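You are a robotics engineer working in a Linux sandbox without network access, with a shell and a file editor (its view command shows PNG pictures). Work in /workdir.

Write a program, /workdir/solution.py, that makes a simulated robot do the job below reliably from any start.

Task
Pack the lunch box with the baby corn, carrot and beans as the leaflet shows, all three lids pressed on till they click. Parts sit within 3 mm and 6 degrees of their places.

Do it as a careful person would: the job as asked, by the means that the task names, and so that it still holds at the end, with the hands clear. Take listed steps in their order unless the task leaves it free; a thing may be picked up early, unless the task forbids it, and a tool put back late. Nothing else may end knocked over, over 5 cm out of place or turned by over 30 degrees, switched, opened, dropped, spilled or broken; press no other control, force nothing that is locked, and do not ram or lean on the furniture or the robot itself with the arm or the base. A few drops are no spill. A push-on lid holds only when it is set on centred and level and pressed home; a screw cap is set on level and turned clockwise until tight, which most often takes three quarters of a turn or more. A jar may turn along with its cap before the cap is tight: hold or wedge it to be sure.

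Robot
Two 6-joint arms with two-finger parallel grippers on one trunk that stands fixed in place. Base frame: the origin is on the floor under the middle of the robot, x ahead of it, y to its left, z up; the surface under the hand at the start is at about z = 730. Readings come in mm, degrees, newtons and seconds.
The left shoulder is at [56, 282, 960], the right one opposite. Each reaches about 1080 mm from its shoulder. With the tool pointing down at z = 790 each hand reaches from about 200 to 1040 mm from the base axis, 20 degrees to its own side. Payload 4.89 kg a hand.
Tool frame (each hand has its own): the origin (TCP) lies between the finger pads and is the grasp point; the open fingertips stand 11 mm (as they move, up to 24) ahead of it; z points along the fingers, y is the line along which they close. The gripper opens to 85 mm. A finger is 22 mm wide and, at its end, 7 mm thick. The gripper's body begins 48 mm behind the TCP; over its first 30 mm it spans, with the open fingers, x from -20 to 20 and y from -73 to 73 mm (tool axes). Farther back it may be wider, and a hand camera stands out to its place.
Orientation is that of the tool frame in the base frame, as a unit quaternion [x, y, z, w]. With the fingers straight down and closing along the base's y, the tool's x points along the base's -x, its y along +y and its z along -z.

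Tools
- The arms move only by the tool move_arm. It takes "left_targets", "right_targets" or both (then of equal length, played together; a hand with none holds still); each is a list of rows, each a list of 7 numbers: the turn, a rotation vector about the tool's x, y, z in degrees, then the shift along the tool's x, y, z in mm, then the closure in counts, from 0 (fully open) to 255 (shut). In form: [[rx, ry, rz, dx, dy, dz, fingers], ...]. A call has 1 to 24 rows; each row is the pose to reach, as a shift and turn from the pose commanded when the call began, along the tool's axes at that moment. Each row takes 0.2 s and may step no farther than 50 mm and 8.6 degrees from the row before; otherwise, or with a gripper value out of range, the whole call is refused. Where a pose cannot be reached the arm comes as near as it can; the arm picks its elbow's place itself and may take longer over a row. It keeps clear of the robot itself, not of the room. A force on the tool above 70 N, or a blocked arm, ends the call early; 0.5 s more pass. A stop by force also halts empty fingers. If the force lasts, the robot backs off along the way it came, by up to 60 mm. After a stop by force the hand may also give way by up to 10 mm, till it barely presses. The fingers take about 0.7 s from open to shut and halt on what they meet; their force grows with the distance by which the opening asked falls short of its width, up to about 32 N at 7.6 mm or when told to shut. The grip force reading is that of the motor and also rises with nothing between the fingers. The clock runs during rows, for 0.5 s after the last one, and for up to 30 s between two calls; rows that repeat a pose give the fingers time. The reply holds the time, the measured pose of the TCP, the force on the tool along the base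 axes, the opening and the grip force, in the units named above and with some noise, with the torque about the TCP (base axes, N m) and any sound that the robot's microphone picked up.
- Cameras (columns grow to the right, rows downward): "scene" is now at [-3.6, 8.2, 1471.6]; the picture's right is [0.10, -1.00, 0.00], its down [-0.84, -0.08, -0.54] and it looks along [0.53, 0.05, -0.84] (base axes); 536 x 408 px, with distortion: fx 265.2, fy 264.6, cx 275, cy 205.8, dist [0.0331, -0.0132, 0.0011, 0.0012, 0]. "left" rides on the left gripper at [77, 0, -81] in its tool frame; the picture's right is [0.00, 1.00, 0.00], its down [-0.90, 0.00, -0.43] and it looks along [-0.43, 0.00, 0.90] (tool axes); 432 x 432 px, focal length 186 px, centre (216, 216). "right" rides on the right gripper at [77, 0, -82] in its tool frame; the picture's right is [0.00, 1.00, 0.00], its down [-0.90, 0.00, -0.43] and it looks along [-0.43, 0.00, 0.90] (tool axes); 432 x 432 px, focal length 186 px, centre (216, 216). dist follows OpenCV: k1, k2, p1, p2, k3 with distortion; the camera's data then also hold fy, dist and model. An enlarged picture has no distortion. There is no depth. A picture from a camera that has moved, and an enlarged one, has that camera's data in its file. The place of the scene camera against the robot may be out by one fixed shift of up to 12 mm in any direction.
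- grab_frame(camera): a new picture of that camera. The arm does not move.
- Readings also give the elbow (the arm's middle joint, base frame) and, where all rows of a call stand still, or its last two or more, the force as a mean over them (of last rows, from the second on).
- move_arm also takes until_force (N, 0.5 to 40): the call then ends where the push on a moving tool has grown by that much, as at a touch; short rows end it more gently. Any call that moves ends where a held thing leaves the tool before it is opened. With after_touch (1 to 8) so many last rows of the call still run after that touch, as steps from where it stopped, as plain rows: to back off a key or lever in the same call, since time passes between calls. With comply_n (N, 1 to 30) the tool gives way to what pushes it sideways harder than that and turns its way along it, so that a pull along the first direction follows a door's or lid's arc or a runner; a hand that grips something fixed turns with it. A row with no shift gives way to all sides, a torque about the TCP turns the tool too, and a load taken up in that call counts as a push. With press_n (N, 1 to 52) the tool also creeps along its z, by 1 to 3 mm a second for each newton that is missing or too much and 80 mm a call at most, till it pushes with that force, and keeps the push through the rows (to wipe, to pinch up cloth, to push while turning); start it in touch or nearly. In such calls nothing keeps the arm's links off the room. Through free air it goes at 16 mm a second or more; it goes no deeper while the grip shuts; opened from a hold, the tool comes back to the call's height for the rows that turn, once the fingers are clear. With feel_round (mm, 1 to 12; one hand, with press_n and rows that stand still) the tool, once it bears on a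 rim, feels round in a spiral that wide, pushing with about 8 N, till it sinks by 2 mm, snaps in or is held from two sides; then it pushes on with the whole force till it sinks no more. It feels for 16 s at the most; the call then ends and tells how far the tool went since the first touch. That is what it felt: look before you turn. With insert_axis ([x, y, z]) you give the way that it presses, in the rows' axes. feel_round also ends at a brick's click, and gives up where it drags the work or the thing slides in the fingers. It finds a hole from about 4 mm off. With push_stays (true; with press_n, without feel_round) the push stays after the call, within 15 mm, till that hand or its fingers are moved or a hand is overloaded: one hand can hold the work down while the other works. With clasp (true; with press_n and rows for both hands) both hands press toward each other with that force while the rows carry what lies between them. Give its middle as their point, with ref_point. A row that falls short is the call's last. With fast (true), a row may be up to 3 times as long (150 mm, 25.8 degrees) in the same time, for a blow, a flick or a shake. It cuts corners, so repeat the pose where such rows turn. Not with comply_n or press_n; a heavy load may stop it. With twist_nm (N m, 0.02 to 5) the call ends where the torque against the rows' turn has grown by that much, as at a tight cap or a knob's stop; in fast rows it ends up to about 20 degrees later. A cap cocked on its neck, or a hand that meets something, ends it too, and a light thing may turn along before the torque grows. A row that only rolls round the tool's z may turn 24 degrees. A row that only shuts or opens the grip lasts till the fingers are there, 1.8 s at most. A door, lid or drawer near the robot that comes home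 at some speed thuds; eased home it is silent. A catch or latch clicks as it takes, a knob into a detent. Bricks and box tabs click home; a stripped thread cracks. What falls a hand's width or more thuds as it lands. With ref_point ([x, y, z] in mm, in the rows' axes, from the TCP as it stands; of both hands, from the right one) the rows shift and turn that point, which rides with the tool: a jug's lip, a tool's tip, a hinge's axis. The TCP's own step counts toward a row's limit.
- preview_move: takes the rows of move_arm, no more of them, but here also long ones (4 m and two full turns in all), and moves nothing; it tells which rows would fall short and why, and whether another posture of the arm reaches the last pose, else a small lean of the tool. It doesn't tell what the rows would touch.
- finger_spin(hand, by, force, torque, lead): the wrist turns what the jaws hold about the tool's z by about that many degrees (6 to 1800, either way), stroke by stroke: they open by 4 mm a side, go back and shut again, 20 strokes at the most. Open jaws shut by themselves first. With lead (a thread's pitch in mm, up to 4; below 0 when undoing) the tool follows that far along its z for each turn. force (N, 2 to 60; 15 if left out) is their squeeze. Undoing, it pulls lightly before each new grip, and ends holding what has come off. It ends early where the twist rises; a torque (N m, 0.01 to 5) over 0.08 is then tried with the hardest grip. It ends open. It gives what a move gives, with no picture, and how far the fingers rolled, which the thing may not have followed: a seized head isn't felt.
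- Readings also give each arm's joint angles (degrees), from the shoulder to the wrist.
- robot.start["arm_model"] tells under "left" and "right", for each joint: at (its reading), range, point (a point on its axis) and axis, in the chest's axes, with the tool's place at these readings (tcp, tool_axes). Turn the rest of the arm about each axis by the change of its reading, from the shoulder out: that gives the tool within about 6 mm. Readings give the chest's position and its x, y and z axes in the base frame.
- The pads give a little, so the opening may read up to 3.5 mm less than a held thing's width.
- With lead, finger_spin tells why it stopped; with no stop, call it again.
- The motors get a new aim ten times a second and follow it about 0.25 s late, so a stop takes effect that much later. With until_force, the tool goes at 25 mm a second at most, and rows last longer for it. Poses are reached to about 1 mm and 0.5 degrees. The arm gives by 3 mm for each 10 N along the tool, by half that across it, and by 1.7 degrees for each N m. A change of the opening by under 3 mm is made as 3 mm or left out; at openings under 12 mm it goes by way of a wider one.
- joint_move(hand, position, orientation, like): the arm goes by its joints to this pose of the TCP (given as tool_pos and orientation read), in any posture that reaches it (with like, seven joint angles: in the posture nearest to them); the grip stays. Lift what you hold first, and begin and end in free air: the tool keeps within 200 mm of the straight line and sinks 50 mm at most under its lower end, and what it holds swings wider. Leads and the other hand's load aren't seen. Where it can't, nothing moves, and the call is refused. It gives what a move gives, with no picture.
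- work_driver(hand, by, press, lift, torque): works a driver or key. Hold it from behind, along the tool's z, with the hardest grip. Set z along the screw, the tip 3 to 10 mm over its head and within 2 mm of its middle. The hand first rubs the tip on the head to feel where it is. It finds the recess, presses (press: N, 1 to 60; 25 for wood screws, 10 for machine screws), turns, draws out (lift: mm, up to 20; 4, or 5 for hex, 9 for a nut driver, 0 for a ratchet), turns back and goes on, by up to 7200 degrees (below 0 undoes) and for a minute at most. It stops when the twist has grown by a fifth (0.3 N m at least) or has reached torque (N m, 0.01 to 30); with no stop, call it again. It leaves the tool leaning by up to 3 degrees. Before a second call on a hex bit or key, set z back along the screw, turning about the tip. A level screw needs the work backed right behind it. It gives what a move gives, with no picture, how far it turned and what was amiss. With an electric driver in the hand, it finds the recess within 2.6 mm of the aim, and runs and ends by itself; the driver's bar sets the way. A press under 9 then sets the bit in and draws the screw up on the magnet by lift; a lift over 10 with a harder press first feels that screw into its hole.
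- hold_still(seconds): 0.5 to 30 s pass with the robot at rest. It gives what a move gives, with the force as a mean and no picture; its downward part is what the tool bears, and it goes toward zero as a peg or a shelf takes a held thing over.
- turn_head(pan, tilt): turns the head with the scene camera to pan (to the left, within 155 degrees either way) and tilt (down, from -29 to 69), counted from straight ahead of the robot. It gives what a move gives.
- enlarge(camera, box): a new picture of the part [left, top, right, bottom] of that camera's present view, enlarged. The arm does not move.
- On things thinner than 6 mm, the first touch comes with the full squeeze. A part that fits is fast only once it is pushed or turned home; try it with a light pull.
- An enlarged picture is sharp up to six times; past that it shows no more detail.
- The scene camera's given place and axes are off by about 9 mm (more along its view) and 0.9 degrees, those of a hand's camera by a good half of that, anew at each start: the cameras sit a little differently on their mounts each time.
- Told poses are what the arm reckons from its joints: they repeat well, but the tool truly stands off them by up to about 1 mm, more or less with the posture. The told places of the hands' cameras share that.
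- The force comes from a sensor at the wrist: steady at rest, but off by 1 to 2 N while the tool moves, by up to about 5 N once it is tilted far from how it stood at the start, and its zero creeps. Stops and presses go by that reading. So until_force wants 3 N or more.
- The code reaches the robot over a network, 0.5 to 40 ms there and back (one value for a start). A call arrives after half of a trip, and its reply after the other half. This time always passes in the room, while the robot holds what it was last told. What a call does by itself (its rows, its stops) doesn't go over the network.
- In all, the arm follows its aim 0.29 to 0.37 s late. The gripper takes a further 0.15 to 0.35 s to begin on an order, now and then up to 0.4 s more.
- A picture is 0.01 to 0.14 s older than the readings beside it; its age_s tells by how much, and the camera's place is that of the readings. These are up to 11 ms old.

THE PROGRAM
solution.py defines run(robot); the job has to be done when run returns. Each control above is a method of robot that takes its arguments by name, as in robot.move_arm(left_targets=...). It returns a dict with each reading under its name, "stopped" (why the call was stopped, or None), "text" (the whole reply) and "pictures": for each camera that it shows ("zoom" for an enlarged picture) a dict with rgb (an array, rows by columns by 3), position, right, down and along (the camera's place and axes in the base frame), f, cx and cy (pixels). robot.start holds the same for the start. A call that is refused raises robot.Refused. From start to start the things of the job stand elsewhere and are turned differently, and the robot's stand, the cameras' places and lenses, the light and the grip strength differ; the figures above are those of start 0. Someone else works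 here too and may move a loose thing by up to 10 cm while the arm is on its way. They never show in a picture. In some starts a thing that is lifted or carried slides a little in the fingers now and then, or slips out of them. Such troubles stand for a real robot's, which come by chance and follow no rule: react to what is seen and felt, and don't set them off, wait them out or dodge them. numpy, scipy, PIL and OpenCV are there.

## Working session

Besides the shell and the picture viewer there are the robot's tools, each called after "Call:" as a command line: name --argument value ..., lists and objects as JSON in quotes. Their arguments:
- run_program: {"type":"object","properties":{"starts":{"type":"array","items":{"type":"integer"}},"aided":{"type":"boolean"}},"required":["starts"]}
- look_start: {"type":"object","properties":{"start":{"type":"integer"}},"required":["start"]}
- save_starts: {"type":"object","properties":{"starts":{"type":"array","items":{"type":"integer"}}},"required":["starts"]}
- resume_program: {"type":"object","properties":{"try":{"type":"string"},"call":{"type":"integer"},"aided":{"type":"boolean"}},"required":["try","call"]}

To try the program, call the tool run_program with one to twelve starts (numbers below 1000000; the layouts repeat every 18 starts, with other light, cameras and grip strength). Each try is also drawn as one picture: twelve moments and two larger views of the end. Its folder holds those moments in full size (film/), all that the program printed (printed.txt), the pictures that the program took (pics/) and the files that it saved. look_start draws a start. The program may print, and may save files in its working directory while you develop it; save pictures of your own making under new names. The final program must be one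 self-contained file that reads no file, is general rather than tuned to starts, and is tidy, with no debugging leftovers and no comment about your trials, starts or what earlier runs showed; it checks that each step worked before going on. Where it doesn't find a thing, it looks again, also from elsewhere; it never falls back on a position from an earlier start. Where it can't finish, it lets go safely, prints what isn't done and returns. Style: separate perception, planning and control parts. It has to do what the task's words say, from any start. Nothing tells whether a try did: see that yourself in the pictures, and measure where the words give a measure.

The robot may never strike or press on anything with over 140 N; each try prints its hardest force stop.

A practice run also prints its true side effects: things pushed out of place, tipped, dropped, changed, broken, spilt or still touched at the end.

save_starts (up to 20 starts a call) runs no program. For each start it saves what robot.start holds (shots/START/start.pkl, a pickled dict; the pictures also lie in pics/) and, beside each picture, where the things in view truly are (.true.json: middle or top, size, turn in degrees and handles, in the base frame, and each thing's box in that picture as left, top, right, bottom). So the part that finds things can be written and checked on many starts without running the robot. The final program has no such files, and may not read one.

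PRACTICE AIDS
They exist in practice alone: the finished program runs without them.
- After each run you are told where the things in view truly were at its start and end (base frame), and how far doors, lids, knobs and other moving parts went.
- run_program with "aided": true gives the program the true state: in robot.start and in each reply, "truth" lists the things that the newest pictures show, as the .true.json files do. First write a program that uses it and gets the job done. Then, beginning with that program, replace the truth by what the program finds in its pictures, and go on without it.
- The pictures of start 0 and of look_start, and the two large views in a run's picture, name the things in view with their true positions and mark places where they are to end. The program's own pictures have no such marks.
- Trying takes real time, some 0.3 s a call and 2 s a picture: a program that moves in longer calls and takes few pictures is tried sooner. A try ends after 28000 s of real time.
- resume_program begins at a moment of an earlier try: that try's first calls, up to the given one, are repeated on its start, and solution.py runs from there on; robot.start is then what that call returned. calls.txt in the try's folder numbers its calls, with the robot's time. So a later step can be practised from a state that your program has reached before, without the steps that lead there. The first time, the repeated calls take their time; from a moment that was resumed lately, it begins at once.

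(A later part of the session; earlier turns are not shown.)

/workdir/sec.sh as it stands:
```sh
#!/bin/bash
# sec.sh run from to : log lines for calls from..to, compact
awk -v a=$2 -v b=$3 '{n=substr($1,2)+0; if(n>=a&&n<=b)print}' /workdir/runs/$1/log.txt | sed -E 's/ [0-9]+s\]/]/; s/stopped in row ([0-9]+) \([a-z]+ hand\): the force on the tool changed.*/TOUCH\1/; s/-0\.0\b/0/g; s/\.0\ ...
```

View /workdir/runs/024_start2/film.png

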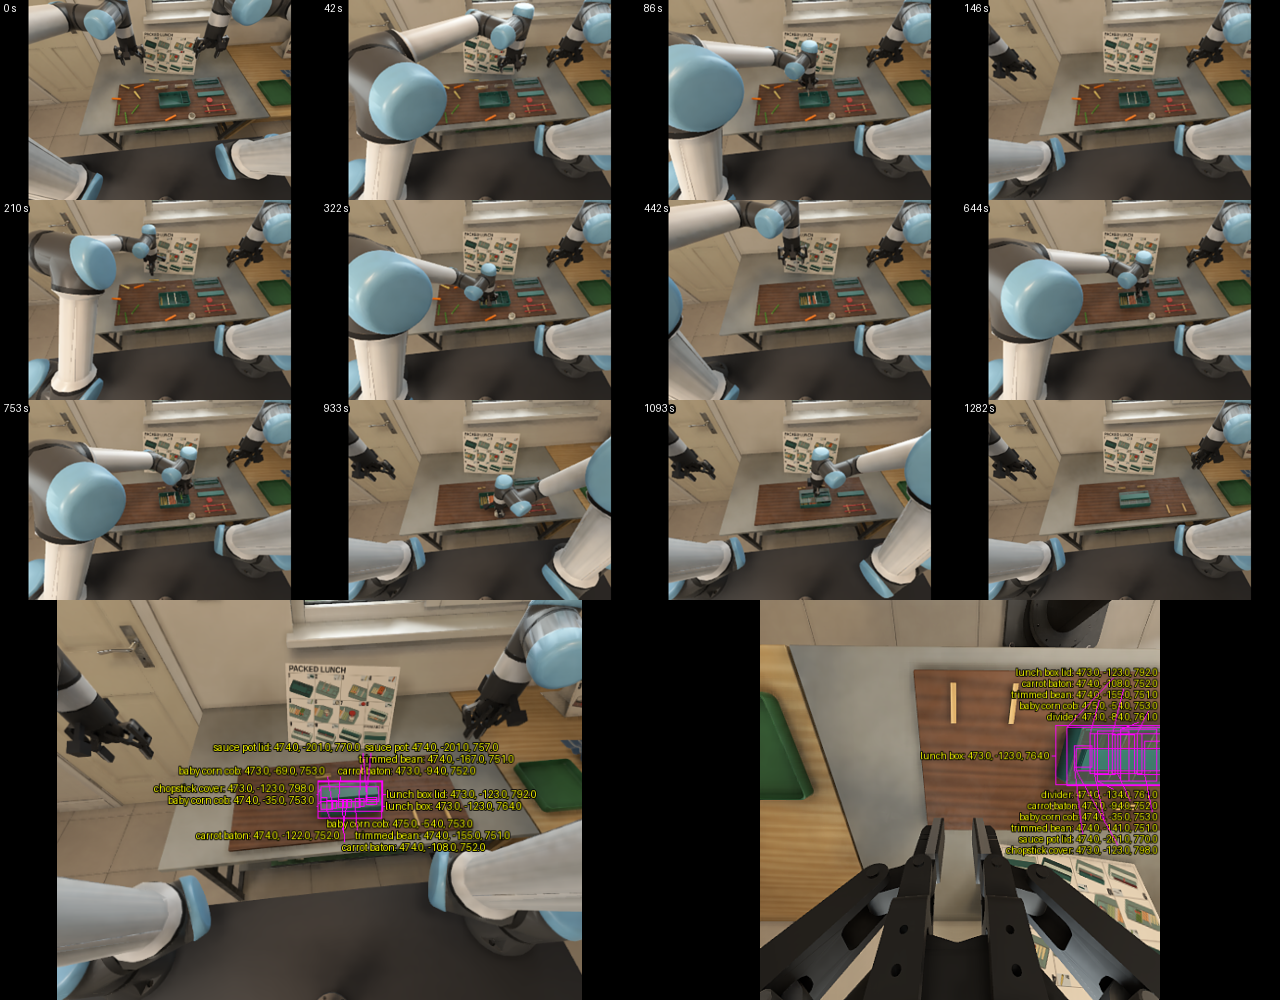

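```bash
cd /workdir && ./sec.sh 024_start2 360 480 190 | grep -v -E "fit #|settle [0-9]|find_row" | sed -E 's/check\/tidy\///; s/ T \[[^]]*\]//'
```

```text
[360] RELEASE [0,-11.5,17.5]
[361] l lower 4 [475.7,-153.2,824.8,0,0.3,-0.1] F [0.7,-0.6,1.1] w 10.1 19.9 
[363] SETTLE 2 [0.86,-0.23,-0.2,0.11,0.23,-0.11] [0.06,0.06,-0.3,0.11,0.23,-0.23]
[364] l lower/probe 12 [475.1,-153,790.7,0,0.3,-0.1] F [0.1,-0.7,1.3] w 10.1 20.5 
[365] l let_go/grip 1 [475.1,-153,790.7,0,0.3,-0.1] F [-0.2,-0.4,1.3] w 14.4 0 
[366] l check_row/look_down_on/travel 4 [474.9,-152.7,844.9,0,0.3,-0.2] F [0.8,-0.7,0.8] w 14.4 0 
[367] l check_row/look_down_on/travel 4 [525.6,-153.9,844.7,0,0.3,-0.1] F [-0.6,0.7,1] w 85.3 0 
[369] ROW bean v126 [[0.3,-11.6,0.2]] true [([-0.4,0.5,0],0,0)] PUSH 40 [474.5,-140.6,778.8,0.1,0,7] [474.2,-127.8,778.8,-0.1,0,7]
[370] l sweep/travel 6 [475,-140.9,823.8,0,0.3,7.1] F [0.3,-0.9,1.1] w 40.3 0 
[374] SETTLE 4 [0.52,-0.44,0.07,-0.11,0.33,0.11] [-0.08,-0.07,-0.18,0.02,0,0]
[375] l sweep/probe 14 [474.4,-140.4,783.1,0.1,0,7] F [-0.3,-0.7,0.9] w 40.3 0 
[376] l sweep/probe 4 [474.5,-140.3,778.8,0.1,0,6.9] F [-0.4,0.3,1.4] w 40 0.1 
[377] l sweep 1 [474.5,-140.3,778.8,0.1,0,6.9] F [-0.3,-0.1,1.5] w 40 0.1 
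[378] l sweep 10 [474.5,-129.2,781.1,0,0,6.7] F [-1.7,-3.3,5.5] w 40.7 1.3 
[379] l sweep 1 [474.6,-128.2,781.4,0,0,6.7] F [-2.2,-3.1,5.6] w 40.3 1.1 
[380] l sweep 1 [474.4,-127.1,781.4,0.1,-0.1,6.5] F [0.4,-2.9,7.1] w 40.7 0.9 
[381] l sweep 1 [474.4,-127.9,781.4,0.1,-0.2,6.7] F [1.1,-3,6.1] w 40.3 1.1 
[382] l check_row/look_down_on/travel 4 [473.8,-127.3,845,0.1,-0.1,6.9] F [0.4,0.2,0.8] w 40.3 0 
[383] l check_row/look_down_on/travel 4 [524.8,-153.2,844.7,0,0.1,0.2] F [1.1,-0.2,0.7] w 85.3 0 
[385] ROW bean v128 [[0.5,-7.3,0.2]] true [([-0.5,4.5,0],0,42)] PUSH 45 [474.7,-138.9,775.6,0,0,14] [474.3,-129.6,775.6,-0.1,0,14]
[386] l sweep/travel 6 [475.5,-139,820.5,0.1,0,13.9] F [0.5,-0.5,1] w 45.4 0 
[390] SETTLE 4 [0.78,-0.33,-0.04,0.08,0.01,-0.11] [-0.22,-0.04,0.29,0.08,0.01,-0.11]
[391] l sweep/probe 14 [474.5,-138.6,784.4,0.1,0,13.8] F [0.2,-0.6,0.9] w 45.4 0.1 TOUCH14
[392] l check_row/look_down_on/travel 4 [474.4,-138.8,845,0.1,0,13.8] F [0.4,-0.8,0] w 45.4 0.2 
[393] l check_row/look_down_on/travel 4 [525.5,-152.8,845.3,0.1,0.2,0] F [-0.2,0.1,0.9] w 85.3 0 
[395] ROW bean v130 [[0.5,-7.3,0.2]] true [([-0.6,4.8,0],0,42)] PUSH 50 [474.7,-136.4,775.3,0,0,14] [474.3,-127.1,775.3,-0.2,0,14]
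[396] l sweep/travel 6 [475.4,-135.6,820.7,0.4,0.1,14.1] F [0,-1.8,1.3] w 50.4 0 
[401] SETTLE 5 [0.66,0.71,0.2,0.29,0.15,0.14] [-0.04,0.04,-0.04,-0.04,-0.01,0.01]
[402] l sweep/probe 14 [475,-136.3,784,0,0,14] F [-0.3,-0.2,0.2] w 50.4 0.1 TOUCH14
[403] l check_row/look_down_on/travel 4 [474.7,-136.3,846,0,0,14] F [-0.1,-1.2,0] w 50.4 0 
[404] l check_row/look_down_on/travel 4 [524.8,-152,845.8,0.1,0,0.1] F [-0.4,-0.4,1.3] w 85.3 0 
[406] ROW bean v132 [[0.5,-7.3,0.2]] true [([-0.5,4.9,0],0,42)] PUSH 85 [474.6,-117.3,770.5,0,0,14] [474.3,-108,770.5,-0.1,0,14]
[407] l sweep/travel 6 [475.1,-115.4,816.5,0.2,0.1,13.9] F [0.2,-0.8,1] w 85.3 0.1 
[410] SETTLE 3 [0.46,1.98,0.55,0.17,0.13,-0.1] [0.06,-0.06,1.06,-0.06,0.1,-0.11]
[411] l sweep/probe 14 [474.8,-117.3,779.7,0,0.1,13.9] F [1,-0.2,0.6] w 85.3 0.2 TOUCH14
[412] l check_row/look_down_on/travel 4 [474.8,-117.1,846.4,0,0.1,13.9] F [0.5,-1,0.1] w 85.3 0 
[413] l check_row/look_down_on/travel 4 [525,-150.8,847.1,0,0.2,0] F [0.4,0.3,0.5] w 85.3 0.2 
[415] ROW bean v134 [[0.5,-7.3,0.2]] true [([-0.3,5,0],0,42)] PUSH 50 [474.5,-136.7,775.3,0,0,14] [474.1,-127.4,775.3,-0.1,0,14]
[416] l sweep/travel 6 [474.8,-133.5,821.8,0,-0.1,14] F [0.4,-0.3,0.6] w 50.4 0 
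[420] SETTLE 4 [0.27,3.25,0.7,-0.03,-0.12,0.01] [0.17,0.05,0.68,-0.03,-0.12,0.01]
[421] l sweep/probe 14 [475,-136.6,784.9,0,-0.1,14] F [0,0,0.9] w 50.4 0 TOUCH14
[422] l check_row/look_down_on/travel 4 [474.9,-136.5,847,0,-0.1,13.9] F [0.2,-0.8,0.5] w 50.4 0 
[423] l check_row/look_down_on/travel 4 [525,-149.6,846.9,0.1,-0.1,0] F [0.1,0.5,0.9] w 85.3 0.1 
[425] ROW bean v136 [[0.4,-7.3,0.2]] true [([-0.4,5,0],0,42)] PUSH 45 [474.4,-139.3,775.6,0.1,0,14] [474.1,-130,775.6,-0.1,0,14]
[426] l sweep/travel 6 [474.6,-134.6,822.9,0.2,-0.1,13.9] F [0.3,-0.4,0.9] w 45.4 0 
[428] SETTLE 2 [0.18,4.95,1.11,0.18,-0.1,-0.11] [0.18,0.22,0.33,0.03,0.23,-0.11]
[429] l sweep/probe 14 [474.7,-138.4,781.3,0.1,0.2,13.7] F [-0.2,1.7,3.5] w 44.6 0 
[430] l check_row/look_down_on/travel 4 [474.8,-138.6,846.7,0.1,0.2,13.9] F [0.3,-0.8,0.4] w 45.4 0.1 
[431] l check_row/look_down_on/travel 4 [525.2,-149.6,847,0.1,0.3,0.2] F [0.3,-0.6,0.2] w 85.3 0 
[433] ROW bean v138 [[0.5,-7.4,0.2]] true [([-0.3,5,0],0,42)] PUSH 85 [474.4,-115.2,768,0,0,7] [474.1,-105.8,768,-0.2,0,7]
[434] l sweep/travel 6 [474.7,-110.9,814.7,0.1,0.2,6.9] F [1.1,-0.3,0.9] w 85.3 0.1 
[437] SETTLE 3 [0.28,4.31,1.12,0.08,0.23,-0.12] [0.07,-0.01,1.15,0.08,0.23,-0.12]
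[438] l sweep/probe 14 [474.5,-115.4,773.3,0.1,0.2,6.9] F [0.7,-1,1.6] w 85.3 0.1 
[439] l sweep/probe 4 [474.7,-115.4,769.2,0.1,0.2,6.9] F [1.1,-0.8,2.1] w 85.3 0 
[440] l sweep 1 [474.5,-115.1,770,0.1,0.2,6.9] F [1,-0.9,1.7] w 85.3 0.1 
[441] l sweep 11 [474.3,-101.9,771.8,0.1,0.2,6.5] F [0.3,-1.5,5] w 85.7 0.1 
[442] l sweep 1 [474.6,-102.2,771.6,0.1,0.1,6.5] F [0.5,-1.8,5.1] w 85.7 0.7 
[443] l sweep 1 [474,-103.6,771.2,0.3,0.1,6.7] F [2.9,-1.5,4.7] w 86 1.8 
[444] l sweep 1 [474,-103.7,771.2,0.2,0.1,6.7] F [1.6,-1.2,4.3] w 86 1.4 
[445] l check_row/look_down_on/travel 4 [473.8,-104.7,846.8,0.1,0.2,6.9] F [-0.1,-0.5,0.8] w 85.3 0.1 
[446] l check_row/look_down_on/travel 4 [525.1,-150,846.5,0.1,0,0.2] F [0.3,-0.3,0.7] w 85.3 0 
[448] ROW bean v140 [[0.2,-2.1,0.9]] true [([-0.5,10.1,0],0,90)] PUSH 45 [469.5,-134.3,775.6,0.7,0,14] [469.5,-130.1,775.6,-0.2,0,14]
[449] l sweep/travel 7 [470.3,-130.2,822.3,1.1,0.1,14.1] F [0.7,-1.1,1.3] w 45.4 0 
[452] SETTLE 3 [0.81,4.15,0.69,0.32,0.18,0.14] [-0.14,0.09,0.47,-0.13,0.13,0.14]
[453] l sweep/probe 14 [469.7,-133.9,780.4,0.6,0.2,14.1] F [0.8,-0.9,0.7] w 45.4 0 
[454] l sweep/probe 4 [469.8,-134,776.4,0.6,0.2,14.1] F [0.2,-1.3,1.3] w 45.4 0 
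[455] l sweep 1 [469.8,-134,776.5,0.6,0.2,14.1] F [0,-1.2,1.3] w 45.4 0.1 
[456] l sweep 7 [470.2,-125.7,776.4,0.1,0.2,14.1] F [0.2,-1.2,1] w 45.4 0 
[457] l sweep 1 [469,-126.7,776.6,0.1,0.2,14.1] F [0.6,-1.3,0.6] w 45.4 0 
[458] l sweep 1 [470.1,-128.1,776.3,0.1,0.2,14.1] F [0.1,-1.7,0.9] w 45.4 0.1 
[459] l sweep 1 [469.8,-129,776.7,0.1,0.2,14.1] F [0.4,-1.2,0.6] w 45.4 0 
[460] l check_row/look_down_on/travel 4 [469.7,-129,846.4,0.1,0.2,14.1] F [0.5,-0.2,-0.1] w 45.4 0.1 
[461] l check_row/look_down_on/travel 4 [525.5,-150.2,846.4,-0.3,0.2,0] F [-0.2,-0.6,1] w 85.3 0 
[463] ROW bean v142 [[0.3,3.6,0.7]] true [([-0.4,16.1,0],0,90)] ROLL 14 [470.8,-146.2,780.1,-89.4,0,0] [470.8,-154.6,780.1,-89.4,0,0]
[464] l sweep/travel 15 [471.3,-142.1,826.8,-89.3,0.2,0.1] F [1.1,-0.7,1.3] w 14 0.1 
[470] SETTLE 6 [-4.06,0.58,1.71,0.16,0.24,0.08] [0.04,0.04,2.11,-0.09,0.08,0.08]
[471] l sweep/probe 14 [471,-146.3,785.7,-89.5,0.1,0.1] F [0.7,0,1.2] w 14 0 
[472] l sweep/probe 7 [471,-146.4,781,-89.5,0.1,0.1] F [0.6,-1,2.3] w 14 0 TOUCH7
[473] l sweep 1 [471,-146.3,781.1,-89.5,0.1,0.1] F [0.3,-1.2,1.8] w 14 0.1 
[474] l sweep 5 [471.4,-150.1,781.2,-89.5,0.1,0.1] F [0.7,0.1,1.3] w 14 0.1 
[475] l sweep 1 [470.8,-151.1,780.9,-89.5,0.1,0.2] F [2.9,0.3,2.9] w 14 0 
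[476] l sweep 1 [470.5,-152.3,780.9,-89.5,0.1,0.1] F [1.5,0.1,0.7] w 14 0 
[477] l check_row/look_down_on/travel 4 [470.7,-152.1,844.7,-89.5,0.1,0.1] F [0.3,-0.3,0.8] w 14 0 
[478] l check_row/look_down_on/travel 13 [524.8,-150.1,845,-0.2,0.1,0.1] F [0.2,-0.2,0.4] w 85.3 0.1 
[480] ROW bean v144 [[0.3,3.3,0.5]] true [([-0.4,16,0],0,90)] ROLL 14 [470.7,-146.2,780.1,-89.7,0,0] [470.8,-154.7,780.1,-89.7,0,0]
```

```bash
cd /workdir && (./sec.sh 024_start2 634 652 200; echo ...; ./sec.sh 024_start2 718 822 200) | grep -v -E "settle [0-9]|find_row|ROW" | sed -E 's/check\/tidy\///'
```

```text
[634] recognise #258 inspect/sight sauce pot [338.7,-216.9,752.4,0,0.7,0.1] d [-1,0.7,-1.1,0,0.7,0.1] q 0.85 ERR [-0.3,0.1,-0.6] 109 0
[635] r inspect/travel 5 [338.4,-216.1,844.8,100,-0.1,-0.1] F [0.1,0.7,0.2] T [-0.08,0.03,0.02] w 85 0.1 
[636] fit #259 inspect sauce pot [339,-217,753.2,0,0.5,0.5] d [0.4,-0.1,0.8,0,-0.2,0.3] q 0.85 ERR [0,0,0.2] 109 0
[636] recognise #260 inspect sauce pot [339,-217,753.2,0,0.5,0.5] d [0.4,-0.1,0.8,0,0.5,0.5] q 0.85 ERR [0,0,0.2] 109 0
[637] GRASP sauce pot [339,-217,753.5,0,0,0] hold [0,0,-24.5,0,0,0] 53 -6.5
[638] r travel 24 [338.7,-216.1,844.9,-89.2,0.1,0.2] F [0.3,0.2,0.2] T [-0.03,0.06,0.02] w 52.9 0.1 
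[639] r travel 6 [338.8,-216.1,805.5,-100.1,0.1,0.2] F [0.3,0.3,0.4] T [-0.01,0.06,0.03] w 52.9 0 
[640] r probe 7 [339.2,-215.9,777.1,-100.1,0.1,0.2] F [-0.1,0.2,0.2] T [-0.03,0,0.05] w 52.9 0.1 
[641] r grip 1 [339.2,-215.9,777.1,-100.1,0.1,0.2] F [0.1,0,0.4] T [0,0.02,0.05] w 28.8 0.1 
[642] r grip 1 [339.2,-215.9,777.1,-100.1,0.1,0.2] F [0.1,0.2,0.2] T [-0.02,0.02,0.05] w 52.9 0 
[642] PRINT Trying again: the fingers missed the sauce pot
[643] r recover 3 [339.2,-215.9,777.1,-100.1,0.1,0.2] F [0,0.2,0.2] T [-0.03,0.01,0.05] w 52.9 0.1 
[644] r recover 4 [339.3,-216,844.6,-100.1,0.1,0.2] F [-0.1,0.5,-0.8] T [-0.08,-0.03,0] w 52.9 0 
[644] ===== sauce pot [0,-78,-6.5,-90]
[645] r inspect/travel 24 [399.3,-177.2,887.1,89,-0.1,-0.1] F [-0.2,-0.1,0] T [0.01,-0.04,0.04] w 85 0.1 
[646] r inspect/travel 3 [402.4,-174.7,889.6,99.7,-0.1,-0.1] F [-0.2,0.4,-0.2] T [-0.06,-0.03,0] w 85 0.1 
[648] recognise #261 inspect/sight sauce pot [367.3,-128.7,751.7,0,0.3,1.4] d [-0.2,2.8,-1.8,0,0.3,1.4] q 1 ERR [-0.7,1.3,-1.3] 108 0
[649] r inspect/travel 5 [367.8,-128.4,844.7,79.9,-0.2,0] F [0.4,-0.1,0] T [0.02,0.05,0.05] w 85 0 
[650] fit #262 inspect sauce pot [367.7,-129.4,752.9,0,-0.1,1] d [0.4,-0.7,1.2,0,-0.4,-0.3] q 1 ERR [-0.3,0.6,-0.1] 108 0
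[650] recognise #263 inspect sauce pot [367.7,-129.4,752.9,0,-0.1,1] d [0.4,-0.7,1.2,0,-0.1,1] q 1 ERR [-0.3,0.6,-0.1] 108 0
[651] GRASP sauce pot [367.7,-129.4,753.5,0,0,0] hold [0,0,-24.5,0,0,0] 53 -6.5
[652] r travel 24 [367.9,-128.9,805.8,-80,0.1,0.1] F [0.2,0.1,0.4] T [-0.03,0.02,0.04] w 52.9 0 
...
[718] fit #287 review/check_row/check_base/measure box [473.4,-121.8,764,-0.1,0,0] d [-0.2,-0.1,0,0,0,0] q 1
[720] r review/check/check_part/look_down_on/travel 14 [473.8,-150.5,844.6,89.9,-0.2,0] F [0.5,-0.2,-0.1] T [0.03,0.07,0] w 85.3 0.1 
[721] fit #291 review/check/check_part/measure sauce pot lid [474.4,-200,770,-90.1,0,0] d [-0.5,0.7,0,0,0,0] q 1 ERR [0.4,0,0] -145 0
[722] r inspect/travel 24 [542.7,-426.6,889.8,-90.3,0.2,0.1] F [0.2,0.3,-0.2] T [-0.04,0.06,0.01] w 85.3 0.1 
[724] recognise #292 inspect/sight box lid [613.2,-395.1,751.1,89.9,0.4,0.4] d [-0.6,-1.1,-1.4,-0.1,0.4,0.4] q 1 ERR [0.2,-0.1,-0.9] -90 0
[725] r inspect/travel 5 [612.9,-395.5,844.3,-90.3,0.2,0.1] F [-0.4,0.1,0.1] T [-0.01,-0.04,0.02] w 85.3 0 
[726] fit #293 inspect box lid [613.2,-394.9,751,89.9,0.6,0] d [0.2,0,-0.1,0,0.1,-0.4] q 0.99 ERR [0.2,0.1,-1] -90 0
[726] recognise #294 inspect box lid [613.2,-394.9,751,89.9,0.5,0] d [0.2,0,-0.1,0.1,0.5,0] q 0.99 ERR [0.2,0.1,-1] -90 0
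[727] GRASP box lid [613.2,-394.9,752.5,89.9,0,0] hold [0,0,-24.1,0,0,0] 41 -6.5
[728] r travel 24 [612.8,-395.4,836.4,89.8,-0.2,-0.2] F [0.3,0,0.5] T [-0.01,0.04,0.04] w 41 0.1 
[729] r travel 3 [612.5,-394.9,804.4,89.8,-0.2,-0.2] F [0.1,0.2,0.3] T [-0.04,0.01,0.03] w 41 0.1 
[730] r probe 7 [612.7,-395.1,776.5,89.8,-0.2,-0.2] F [0.2,0,0.4] T [-0.01,0.02,0.04] w 41 0.1 
[731] r grip 1 [612.6,-395.1,776.5,89.8,-0.2,-0.2] F [0.1,0.1,0.4] T [-0.04,-0.03,0.03] w 28.8 32.6 
[732] r travel 14 [352.9,-121.6,845.4,89.8,-0.2,-0.2] F [0.7,-0.4,-1] T [0.03,0.08,0.02] w 28.8 32.6 
[733] fit #295 check_hold box lid [353,-121.4,821.4,89.9,0.1,-0.1] d [0,0,0,0.1,0,0] q 0.95 ERR [0,-0.4,-0.6] -90 0
[734] fit #296 check_base/measure box [473.3,-121.8,764,-0.1,0,0] d [0,0,0,0,0,0] q 1
[735] r move 5 [473.2,-121.8,845.2,89.8,-0.2,-0.2] F [-0.3,0.3,-1.1] T [-0.07,-0.04,0.03] w 28.8 32.6 
[736] r seat 2 [473.5,-121.9,826.6,89.8,-0.2,-0.2] F [0.3,-0.2,-0.3] T [0,0.05,0.04] w 28.8 32.6 
[737] SETTLE 1 [0.13,-0.2,0.1,0.03,0,-0.16] [-0.07,0.2,-0.3,0.03,0,-0.16]
[738] r seat/probe 8 [473.3,-121.9,821,89.8,-0.1,-0.1] F [0.1,0.3,0.7] T [-0.03,0.05,0.04] w 28.8 33 TOUCH6
[739] r seat/rub 23 [473.4,-122,821,89.8,-0.1,-0.1] F [0.2,0.4,3.3] T [0,0.08,0.04] w 28.8 32.3 
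[740] r seat/probe 4 [473.4,-122,821,89.8,-0.1,-0.1] F [0.3,0.5,1.5] T [0,0.05,0.03] w 28.8 33 TOUCH3
[741] r seat/rub 23 [473.4,-122.1,821,89.8,-0.1,-0.1] F [0.8,0.6,3.1] T [-0.05,0.13,0.01] w 28.8 32.9 
[742] r seat/probe 4 [473.3,-122.1,821,89.8,-0.1,-0.1] F [0.6,0.7,1] T [-0.05,0.08,0.01] w 28.8 33 TOUCH3
[743] r seat/rub 23 [473.5,-122,821,89.8,-0.1,-0.1] F [0.3,0.6,3.2] T [-0.01,0.11,0.04] w 28.8 32.9 
[744] r seat/probe 4 [473.5,-122,821,89.8,-0.1,-0.1] F [0.3,0.4,1.4] T [-0.02,0.11,0.03] w 28.8 32.2 TOUCH3
[744] PRINT Trying again: the box lid does not go in
[745] r recover 3 [473.5,-122,821,89.8,-0.1,-0.1] F [0.3,0.1,0.4] T [-0.02,0.13,0.03] w 28.8 32.9 
[746] r recover 3 [472.9,-121.9,844.8,89.8,-0.2,-0.2] F [0.1,0,-1.2] T [-0.02,0,0] w 28.8 32.6 
[746] ===== box lid [0,0,27.5,90]
[747] r travel 5 [353.1,-121.5,845,89.8,-0.2,-0.2] F [0.7,0.2,-0.8] T [-0.02,0.1,0.02] w 28.8 32.9 
[748] fit #297 check_hold box lid [353.5,-120.1,821,89.9,0.1,-0.1] d [1.2,-0.3,0,0,0,0] q 0.64 ERR [0.5,0.9,4] -90 0
[749] fit #298 check_base/measure box [473.4,-122.1,764,-0.1,0,0] d [0.1,-0.3,0,0,0,0] q 1
[750] r move 5 [472.9,-123.5,845.5,89.8,-0.2,-0.2] F [-0.2,-0.1,-1.2] T [0.01,-0.05,0.02] w 28.8 32.9 
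[751] r seat 2 [472.8,-123.4,826.3,89.8,-0.2,-0.2] F [0.2,0,-0.4] T [-0.01,0.02,0.02] w 28.8 32.2 
[752] SETTLE 1 [0.09,0.25,-0.2,0.09,0,-0.16] [-0.11,-0.05,-0.3,0.09,0,-0.16]
[753] r seat/probe 8 [473.3,-123.2,824,89.8,-0.2,-0.2] F [0,0.1,-0.9] T [-0.01,-0.01,0.05] w 28.8 33.1 TOUCH5
[754] r seat/rub 23 [473.7,-123.7,823.7,89.8,-0.2,-0.2] F [-0.2,0.1,-0.8] T [-0.02,-0.01,0.01] w 28.8 32.8 
[755] r seat/probe 6 [473.3,-123.5,821.2,89.8,-0.4,-0.1] F [-0.3,-0.3,1.2] T [0.14,0,0.02] w 28.8 33.4 TOUCH5
[756] r seat/rub 23 [473.4,-123.5,821.1,89.8,-0.5,-0.2] F [-0.4,-0.6,2.8] T [0.04,0.06,0.03] w 28.8 33.1 
[757] r seat/probe 4 [473.3,-123.5,821.1,89.8,-0.5,-0.2] F [0.3,-0.3,0.5] T [0.09,0.08,0.04] w 28.8 32.8 TOUCH3
[758] r seat/rub 23 [473,-123.5,821.1,89.8,-0.5,-0.2] F [0.5,0.1,2.7] T [0.04,0.02,0.01] w 28.8 32.5 
[759] r seat/probe 4 [473,-123.5,821.1,89.8,-0.4,-0.1] F [0.4,0.1,0.5] T [0.06,0.04,0.02] w 28.8 32.8 TOUCH3
[759] PRINT Trying again: the box lid does not go in
[760] r recover 3 [473,-123.5,821.1,89.8,-0.4,-0.1] F [0,0,0.1] T [0.05,0.03,0.02] w 28.8 33 
[761] r recover 3 [472.9,-123.5,845.1,89.8,-0.4,-0.1] F [0,0.1,-1.2] T [-0.04,0,0.01] w 28.8 32.8 
[763] r recover/lay_aside/travel 17 [485.2,79.9,802.2,179.4,0,0] F [0,-0.1,-0.2] T [0,-0.01,0.02] w 28.8 33.1 
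[764] r recover/lay_aside/probe 11 [485.1,80.3,780.8,179.4,-0.2,0] F [0.4,-0.1,1.1] T [0.03,0.12,0.03] w 28.8 32.4 TOUCH11
[765] r recover/lay_aside/let_go/grip 1 [485,80.3,780.7,179.4,0.3,0] F [-0.1,0.2,0.3] T [-0.05,0,0.04] w 39.2 0 
[765] ===== box lid [0,0,27.5,90]
[766] r review/check/check_part/look_down_on/travel 4 [484.9,79.4,845,179.4,0.3,0] F [0.2,0.3,-0.2] T [-0.05,0.04,0] w 39.2 0.1 
[767] r review/check/check_part/look_down_on/travel 6 [423.4,-82.2,844.7,179.7,0.3,0] F [0.4,0.7,0] T [-0.11,0.07,0.02] w 85.3 0 
[768] fit #299 review/check/check_part/check_base/measure box [473.6,-123.9,764,-0.2,0,0] d [0.2,-1.8,0,-0.1,0,0] q 1
[769] fit #300 review/check/check_part/measure divider [473.3,-84.4,761.5,-0.2,0,0] d [-0.4,-0.5,0,0,0,0] q 1 ERR [0.3,-0.4,0.5] 90 0
[770] r review/check/check_part/look_down_on/travel 4 [423.4,-133.3,844.7,179.7,0.3,0] F [0,0.3,-0.2] T [-0.05,0.01,0.03] w 85.3 0 
[771] fit #301 review/check/check_part/check_base/measure box [473.5,-123.8,764,-0.2,0,0] d [-0.1,0.2,0,0,0,0] q 1
[772] fit #302 review/check/check_part/measure divider [473.6,-134.2,761.5,-0.2,0,0] d [0.2,-0.4,0,0,0,0] q 0.97 ERR [-0.4,-0.2,0.5] -90 0
[773] r review/check_row/look_down_on/travel 4 [423.3,-52.5,844.9,179.7,0.3,0] F [0.2,-0.4,0] T [0.06,0.02,0.01] w 85.3 0.1 
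[774] fit #303 review/check_row/check_base/measure box [473.5,-123.5,764,-0.2,0,0] d [0.1,0.2,0,0,0,0] q 1
[776] r review/check_row/look_down_on/travel 4 [423.3,-108.1,844.6,179.7,0.3,0] F [0,0.3,-0.1] T [-0.06,0,0] w 85.3 0.1 
[777] fit #307 review/check_row/check_base/measure box [473.5,-123.5,764,-0.2,0,0] d [0,0,0,0,0,0] q 1
[779] r review/check_row/look_down_on/travel 24 [523.3,-156.1,844.7,-0.2,0,0] F [-0.5,0.2,-0.3] T [-0.04,-0.05,0.01] w 85.3 0 
[780] fit #311 review/check_row/check_base/measure box [473.2,-123.6,764,-0.2,0,0] d [-0.3,-0.1,0,0,0,0] q 1
[782] r review/check/check_part/look_down_on/travel 14 [472.9,-152.4,844.7,89.6,-0.2,-0.1] F [0.6,0,0.3] T [0.02,0.09,0] w 85.3 0 
[783] fit #315 review/check/check_part/measure sauce pot lid [473.6,-201.1,770,-90.2,0,0] d [-1.2,0.2,0,0,0,0] q 1 ERR [-0.4,-0.1,0] -145 0
[784] r inspect/arm_for/use/park/travel 13 [478.2,-439.8,1029.2,0.1,-0.2,0] F [0.2,0.4,-0.2] T [-0.04,0.03,0.02] w 85.3 0 
[785] l inspect/travel 12 [513.8,12.8,891.2,0.2,0,-0.2] F [0.4,-0.5,0.9] T [0.06,0.06,0] w 85 0 
[787] recognise #316 inspect/sight box lid [486.4,80.8,751.4,-0.7,-0.2,-0.5] d [-0.2,-0.7,-1.1,-0.7,-0.2,-0.5] q 1 ERR [1.4,0.8,-0.6] -1 0
[788] l inspect/travel 5 [486.2,83.9,846.1,-0.2,0,-0.2] F [0.7,-1.9,1.7] T [0.27,0.09,0] w 85 0.1 
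[789] fit #317 inspect box lid [486.4,80.6,751.5,-0.7,-0.3,-0.2] d [0,-0.2,0.1,0,0,0.3] q 0.97 ERR [1.4,0.6,-0.5] -1 0
[789] recognise #318 inspect box lid [486.4,80.6,751.5,-0.7,-0.3,-0.2] d [0,-0.2,0.1,0,-0.3,-0.2] q 0.97 ERR [1.4,0.6,-0.5] -1 0
[790] GRASP box lid [486.4,80.6,752.5,-0.7,0,0] hold [0,0,-24.1,0,0,0] 41 -6.5
[791] l travel 5 [486.1,83.7,805.5,-0.2,0,-0.2] F [0.8,-0.7,1.7] T [0.1,0.12,0.01] w 41 0.2 
[792] l probe 7 [486.2,83.6,777.8,-0.2,0,-0.2] F [0,0.2,1] T [-0.06,-0.01,0.03] w 41 0.1 
[793] l grip 1 [486.2,83.6,777.9,-0.2,0,-0.2] F [-1,0.6,1.6] T [-0.09,-0.15,0.02] w 28.8 32.9 
[794] l travel 16 [593.8,-120.4,848,-89.9,-0.1,-0.2] F [-0.3,0.2,0.1] T [-0.04,-0.03,0] w 28.8 32.5 
[795] fit #319 check_hold box lid [593.8,-120.9,822.6,-89.8,-0.1,-0.1] d [0.2,0,0,0.1,0,0] q 0.99 ERR [0.8,-0.9,-0.4] -90 0
[796] fit #320 check_base/measure box [474.7,-123.5,764,-0.1,0,0] d [1.5,0.1,0,0.1,0,0] q 1
[797] l move 5 [475.5,-120.1,848.7,-89.9,-0.1,-0.2] F [0.5,-0.8,0.8] T [0.09,0.07,0] w 28.8 33 
[798] l seat 2 [475.6,-120.1,829.1,-89.9,-0.1,-0.2] F [0.5,-0.1,1.2] T [-0.03,0.09,-0.01] w 28.8 32.9 
[800] SETTLE 2 [-2.94,0.88,1.19,0.29,-0.08,-0.24] [0.16,-0.21,1.69,-0.12,-0.08,-0.24]
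[801] l seat/probe 9 [474.5,-123.3,818.3,-90.3,0.2,-0.2] F [-0.1,-0.6,2.4] T [0.18,-0.02,0.01] w 28.8 32.3 
[802] l let_go/grip 1 [474.6,-123.3,817.4,-90.3,-0.4,-0.2] F [-0.3,-0.7,1.1] T [0.06,-0.04,0] w 33.1 0 
[803] l check/check_part/look_down_on/travel 3 [474.6,-123.2,847,-90.3,-0.4,-0.2] F [0.1,-1,0.6] T [0.12,0,-0.02] w 33.1 0 
[804] l check/check_part/look_down_on/travel 5 [475.3,-170.3,937.2,-89.7,0.1,-0.1] F [0.1,-0.8,0.6] T [0.1,0.01,0] w 85.3 0.2 
[805] fit #321 check/check_part/check_base/measure shut box [474.8,-123.2,764,-0.2,0,0] d [0.1,0.3,0,-0.1,0,0] q 1
[806] fit #322 check/check_part/measure box lid [474.7,-123.2,791.5,89.8,0,0] d [0,0.1,0,0,0,0] q 0.98 ERR [0.7,-0.2,-1.5] -90 0
[807] l press_home/travel 6 [475.8,-120.3,841.2,-89.7,-0.4,-0.2] F [-0.1,-0.5,1.8] T [0.06,-0.01,0.01] w 19.4 0 
[808] l press_home/probe 8 [476,-120.4,827.5,-89.7,-0.4,-0.2] F [0,0.1,4.9] T [0.08,0.05,0.02] w 19.4 0.1 
[809] l press_home/press 1 [476.2,-120.6,827.3,-89.7,-0.4,-0.2] F [-0.6,0.6,9.5] T [0.11,0.06,0.01] w 19.4 0.3 
[810] l press_home/press 1 [476.3,-120.9,827,-89.7,-0.3,-0.2] F [-1.7,1.9,16.1] T [0.17,0.12,0.01] w 20.5 1.2 
[811] l press_home/press 1 [476.2,-120.9,827,-89.7,-0.4,-0.1] F [-1.1,0.5,20] T [0.19,0.11,0.01] w 20.5 1.4 
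[812] l press_home/press 1 [476.4,-120.9,826.9,-89.7,-0.5,-0.2] F [-1.4,1.2,23.8] T [0.18,0.14,0.01] w 20.5 2.8 
[813] l press_home/press 1 [478.3,-120.9,824.5,-89.7,-0.2,0.3] F [4.3,1.5,24] T [0.09,0.08,-0.02] w 24.5 2.9 heard: snap
[814] l press_home/press 5 [477.1,-121.1,826.3,-89.7,-0.3,0.5] F [1.9,-0.3,1.6] T [0.02,0.08,-0.02] w 20.2 0.1 stopped in row 2 (left hand): the held thing left the tool; the commanded p
[814] PRINT Trying again: stopped in row 2 (left hand): the held thing left the tool; the commanded pose is now the measured one
[815] l recover 3 [476.9,-121,826.3,-89.7,-0.2,0.4] F [1.5,-0.2,1.7] T [-0.02,0.1,-0.01] w 20.2 0 
[816] l recover 2 [477.6,-120.9,844.5,-89.7,-0.2,0.4] F [0.1,0.1,1.1] T [-0.06,0.01,0] w 20.5 0 
[816] ===== box lid [0,0,27.5,90]
[817] l check/check_part/look_down_on/travel 5 [474.3,-173.1,935,-90.2,0.3,0] F [0.4,-0.1,0.7] T [0,0.05,0] w 85.3 0.1 
[818] fit #323 check/check_part/check_base/measure shut box [474.6,-124.1,764,-0.2,0,0] d [-0.2,-0.9,0,0,0,0] q 0.9
[819] fit #324 check/check_part/measure box lid [474.5,-124,791.5,89.8,0,0] d [0.1,0.1,0,0,0,0] q 0.98 ERR [1.5,0,-0.5] -90 0
[819] PLACED box lid [0.1,0.1,0,0,0,0]
[819] ===== chopstick [0,4.7,3.5,180]
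[820] l inspect/arm_for/use/park/travel 16 [480.3,439.3,1030.1,-0.1,0.2,0.1] F [-0.1,-1.5,1.1] T [0.19,-0.02,0] w 85.3 0.1 
[821] r inspect/travel 14 [474.2,-425.7,889.4,-89.7,0.3,0.2] F [0.2,0,0.5] T [0,0.01,0.03] w 85.3 0 
```

```bash
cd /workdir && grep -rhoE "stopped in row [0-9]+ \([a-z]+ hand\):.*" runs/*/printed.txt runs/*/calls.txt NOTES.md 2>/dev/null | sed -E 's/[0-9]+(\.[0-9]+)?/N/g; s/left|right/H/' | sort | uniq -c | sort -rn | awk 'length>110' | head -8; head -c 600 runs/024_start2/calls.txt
```

```text
      3 stopped in row N (H hand): the force on the tool changed by as much as was asked; the commanded pose now lies on the row's line, as far along as the tool got []
      3 stopped in row N (H hand): the force on the tool changed by as much as was asked; the commanded pose now lies on the row's line, as far along as the tool got ["stopped in row N (right hand): the force on the tool changed by as much as was asked; the commanded pose now lies on the row's line, as far along as the tool got"]
      3 stopped in row N (H hand): it sank and bears again, or is held from two sides; the commanded pose is now the measured one []
      2 stopped in row N (H hand): the force on the tool passed its limit at N N (the readings are from after the stop); the commanded pose is now the measured one []
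      2 stopped in row N (H hand): it sank and bears again, or is held from two sides; the commanded pose is now the measured one ['the right tool went since the first touch: [-N, -N, -N]']
      1 stopped in row N (H hand): the force on the tool passed its limit at N N (the readings are from after the stop); the commanded pose is now the measured one
      1 stopped in row N (H hand): the force on the tool changed by as much as was asked; the commanded pose now lies on the row's line, as far along as the tool got [-N  -N  -N.    N  N -N] [-N, -N, N]
      1 stopped in row N (H hand): it sank and bears again, or is held from two sides; the commanded pose is now the measured one ['the right tool went since the first touch: [N, N, -N]']
1 0.1 s grab_frame
2 2.8 s move_arm
3 4.5 s move_arm
4 4.5 s grab_frame
5 4.5 s enlarge
6 6.6 s move_arm
7 6.6 s enlarge
8 10.1 s move_arm
9 10.1 s enlarge
10 13.7 s move_arm
11 13.7 s enlarge
12 17.2 s move_arm
13 17.2 s enlarge
14 20.3 s move_arm
15 20.3 s enlarge
16 25.6 s move_arm
17 25.6 s enlarge
18 25.7 s enlarge
19 26.4 s enlarge
20 26.5 s enlarge
21 29.5 s enlarge
22 30.5 s enlarge
23 31.4 s enlarge
24 31.6 s enlarge
25 32.9 s enlarge
26 33.1 s enlarge
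27 34.3 s enlarge
28 34.4 s enlarge
29 36.6 s move_arm
30 39.9 s move_arm
31 39.9 s grab_frame
32 40.0 s enlarge
33 41.9 s move_arm
34
```

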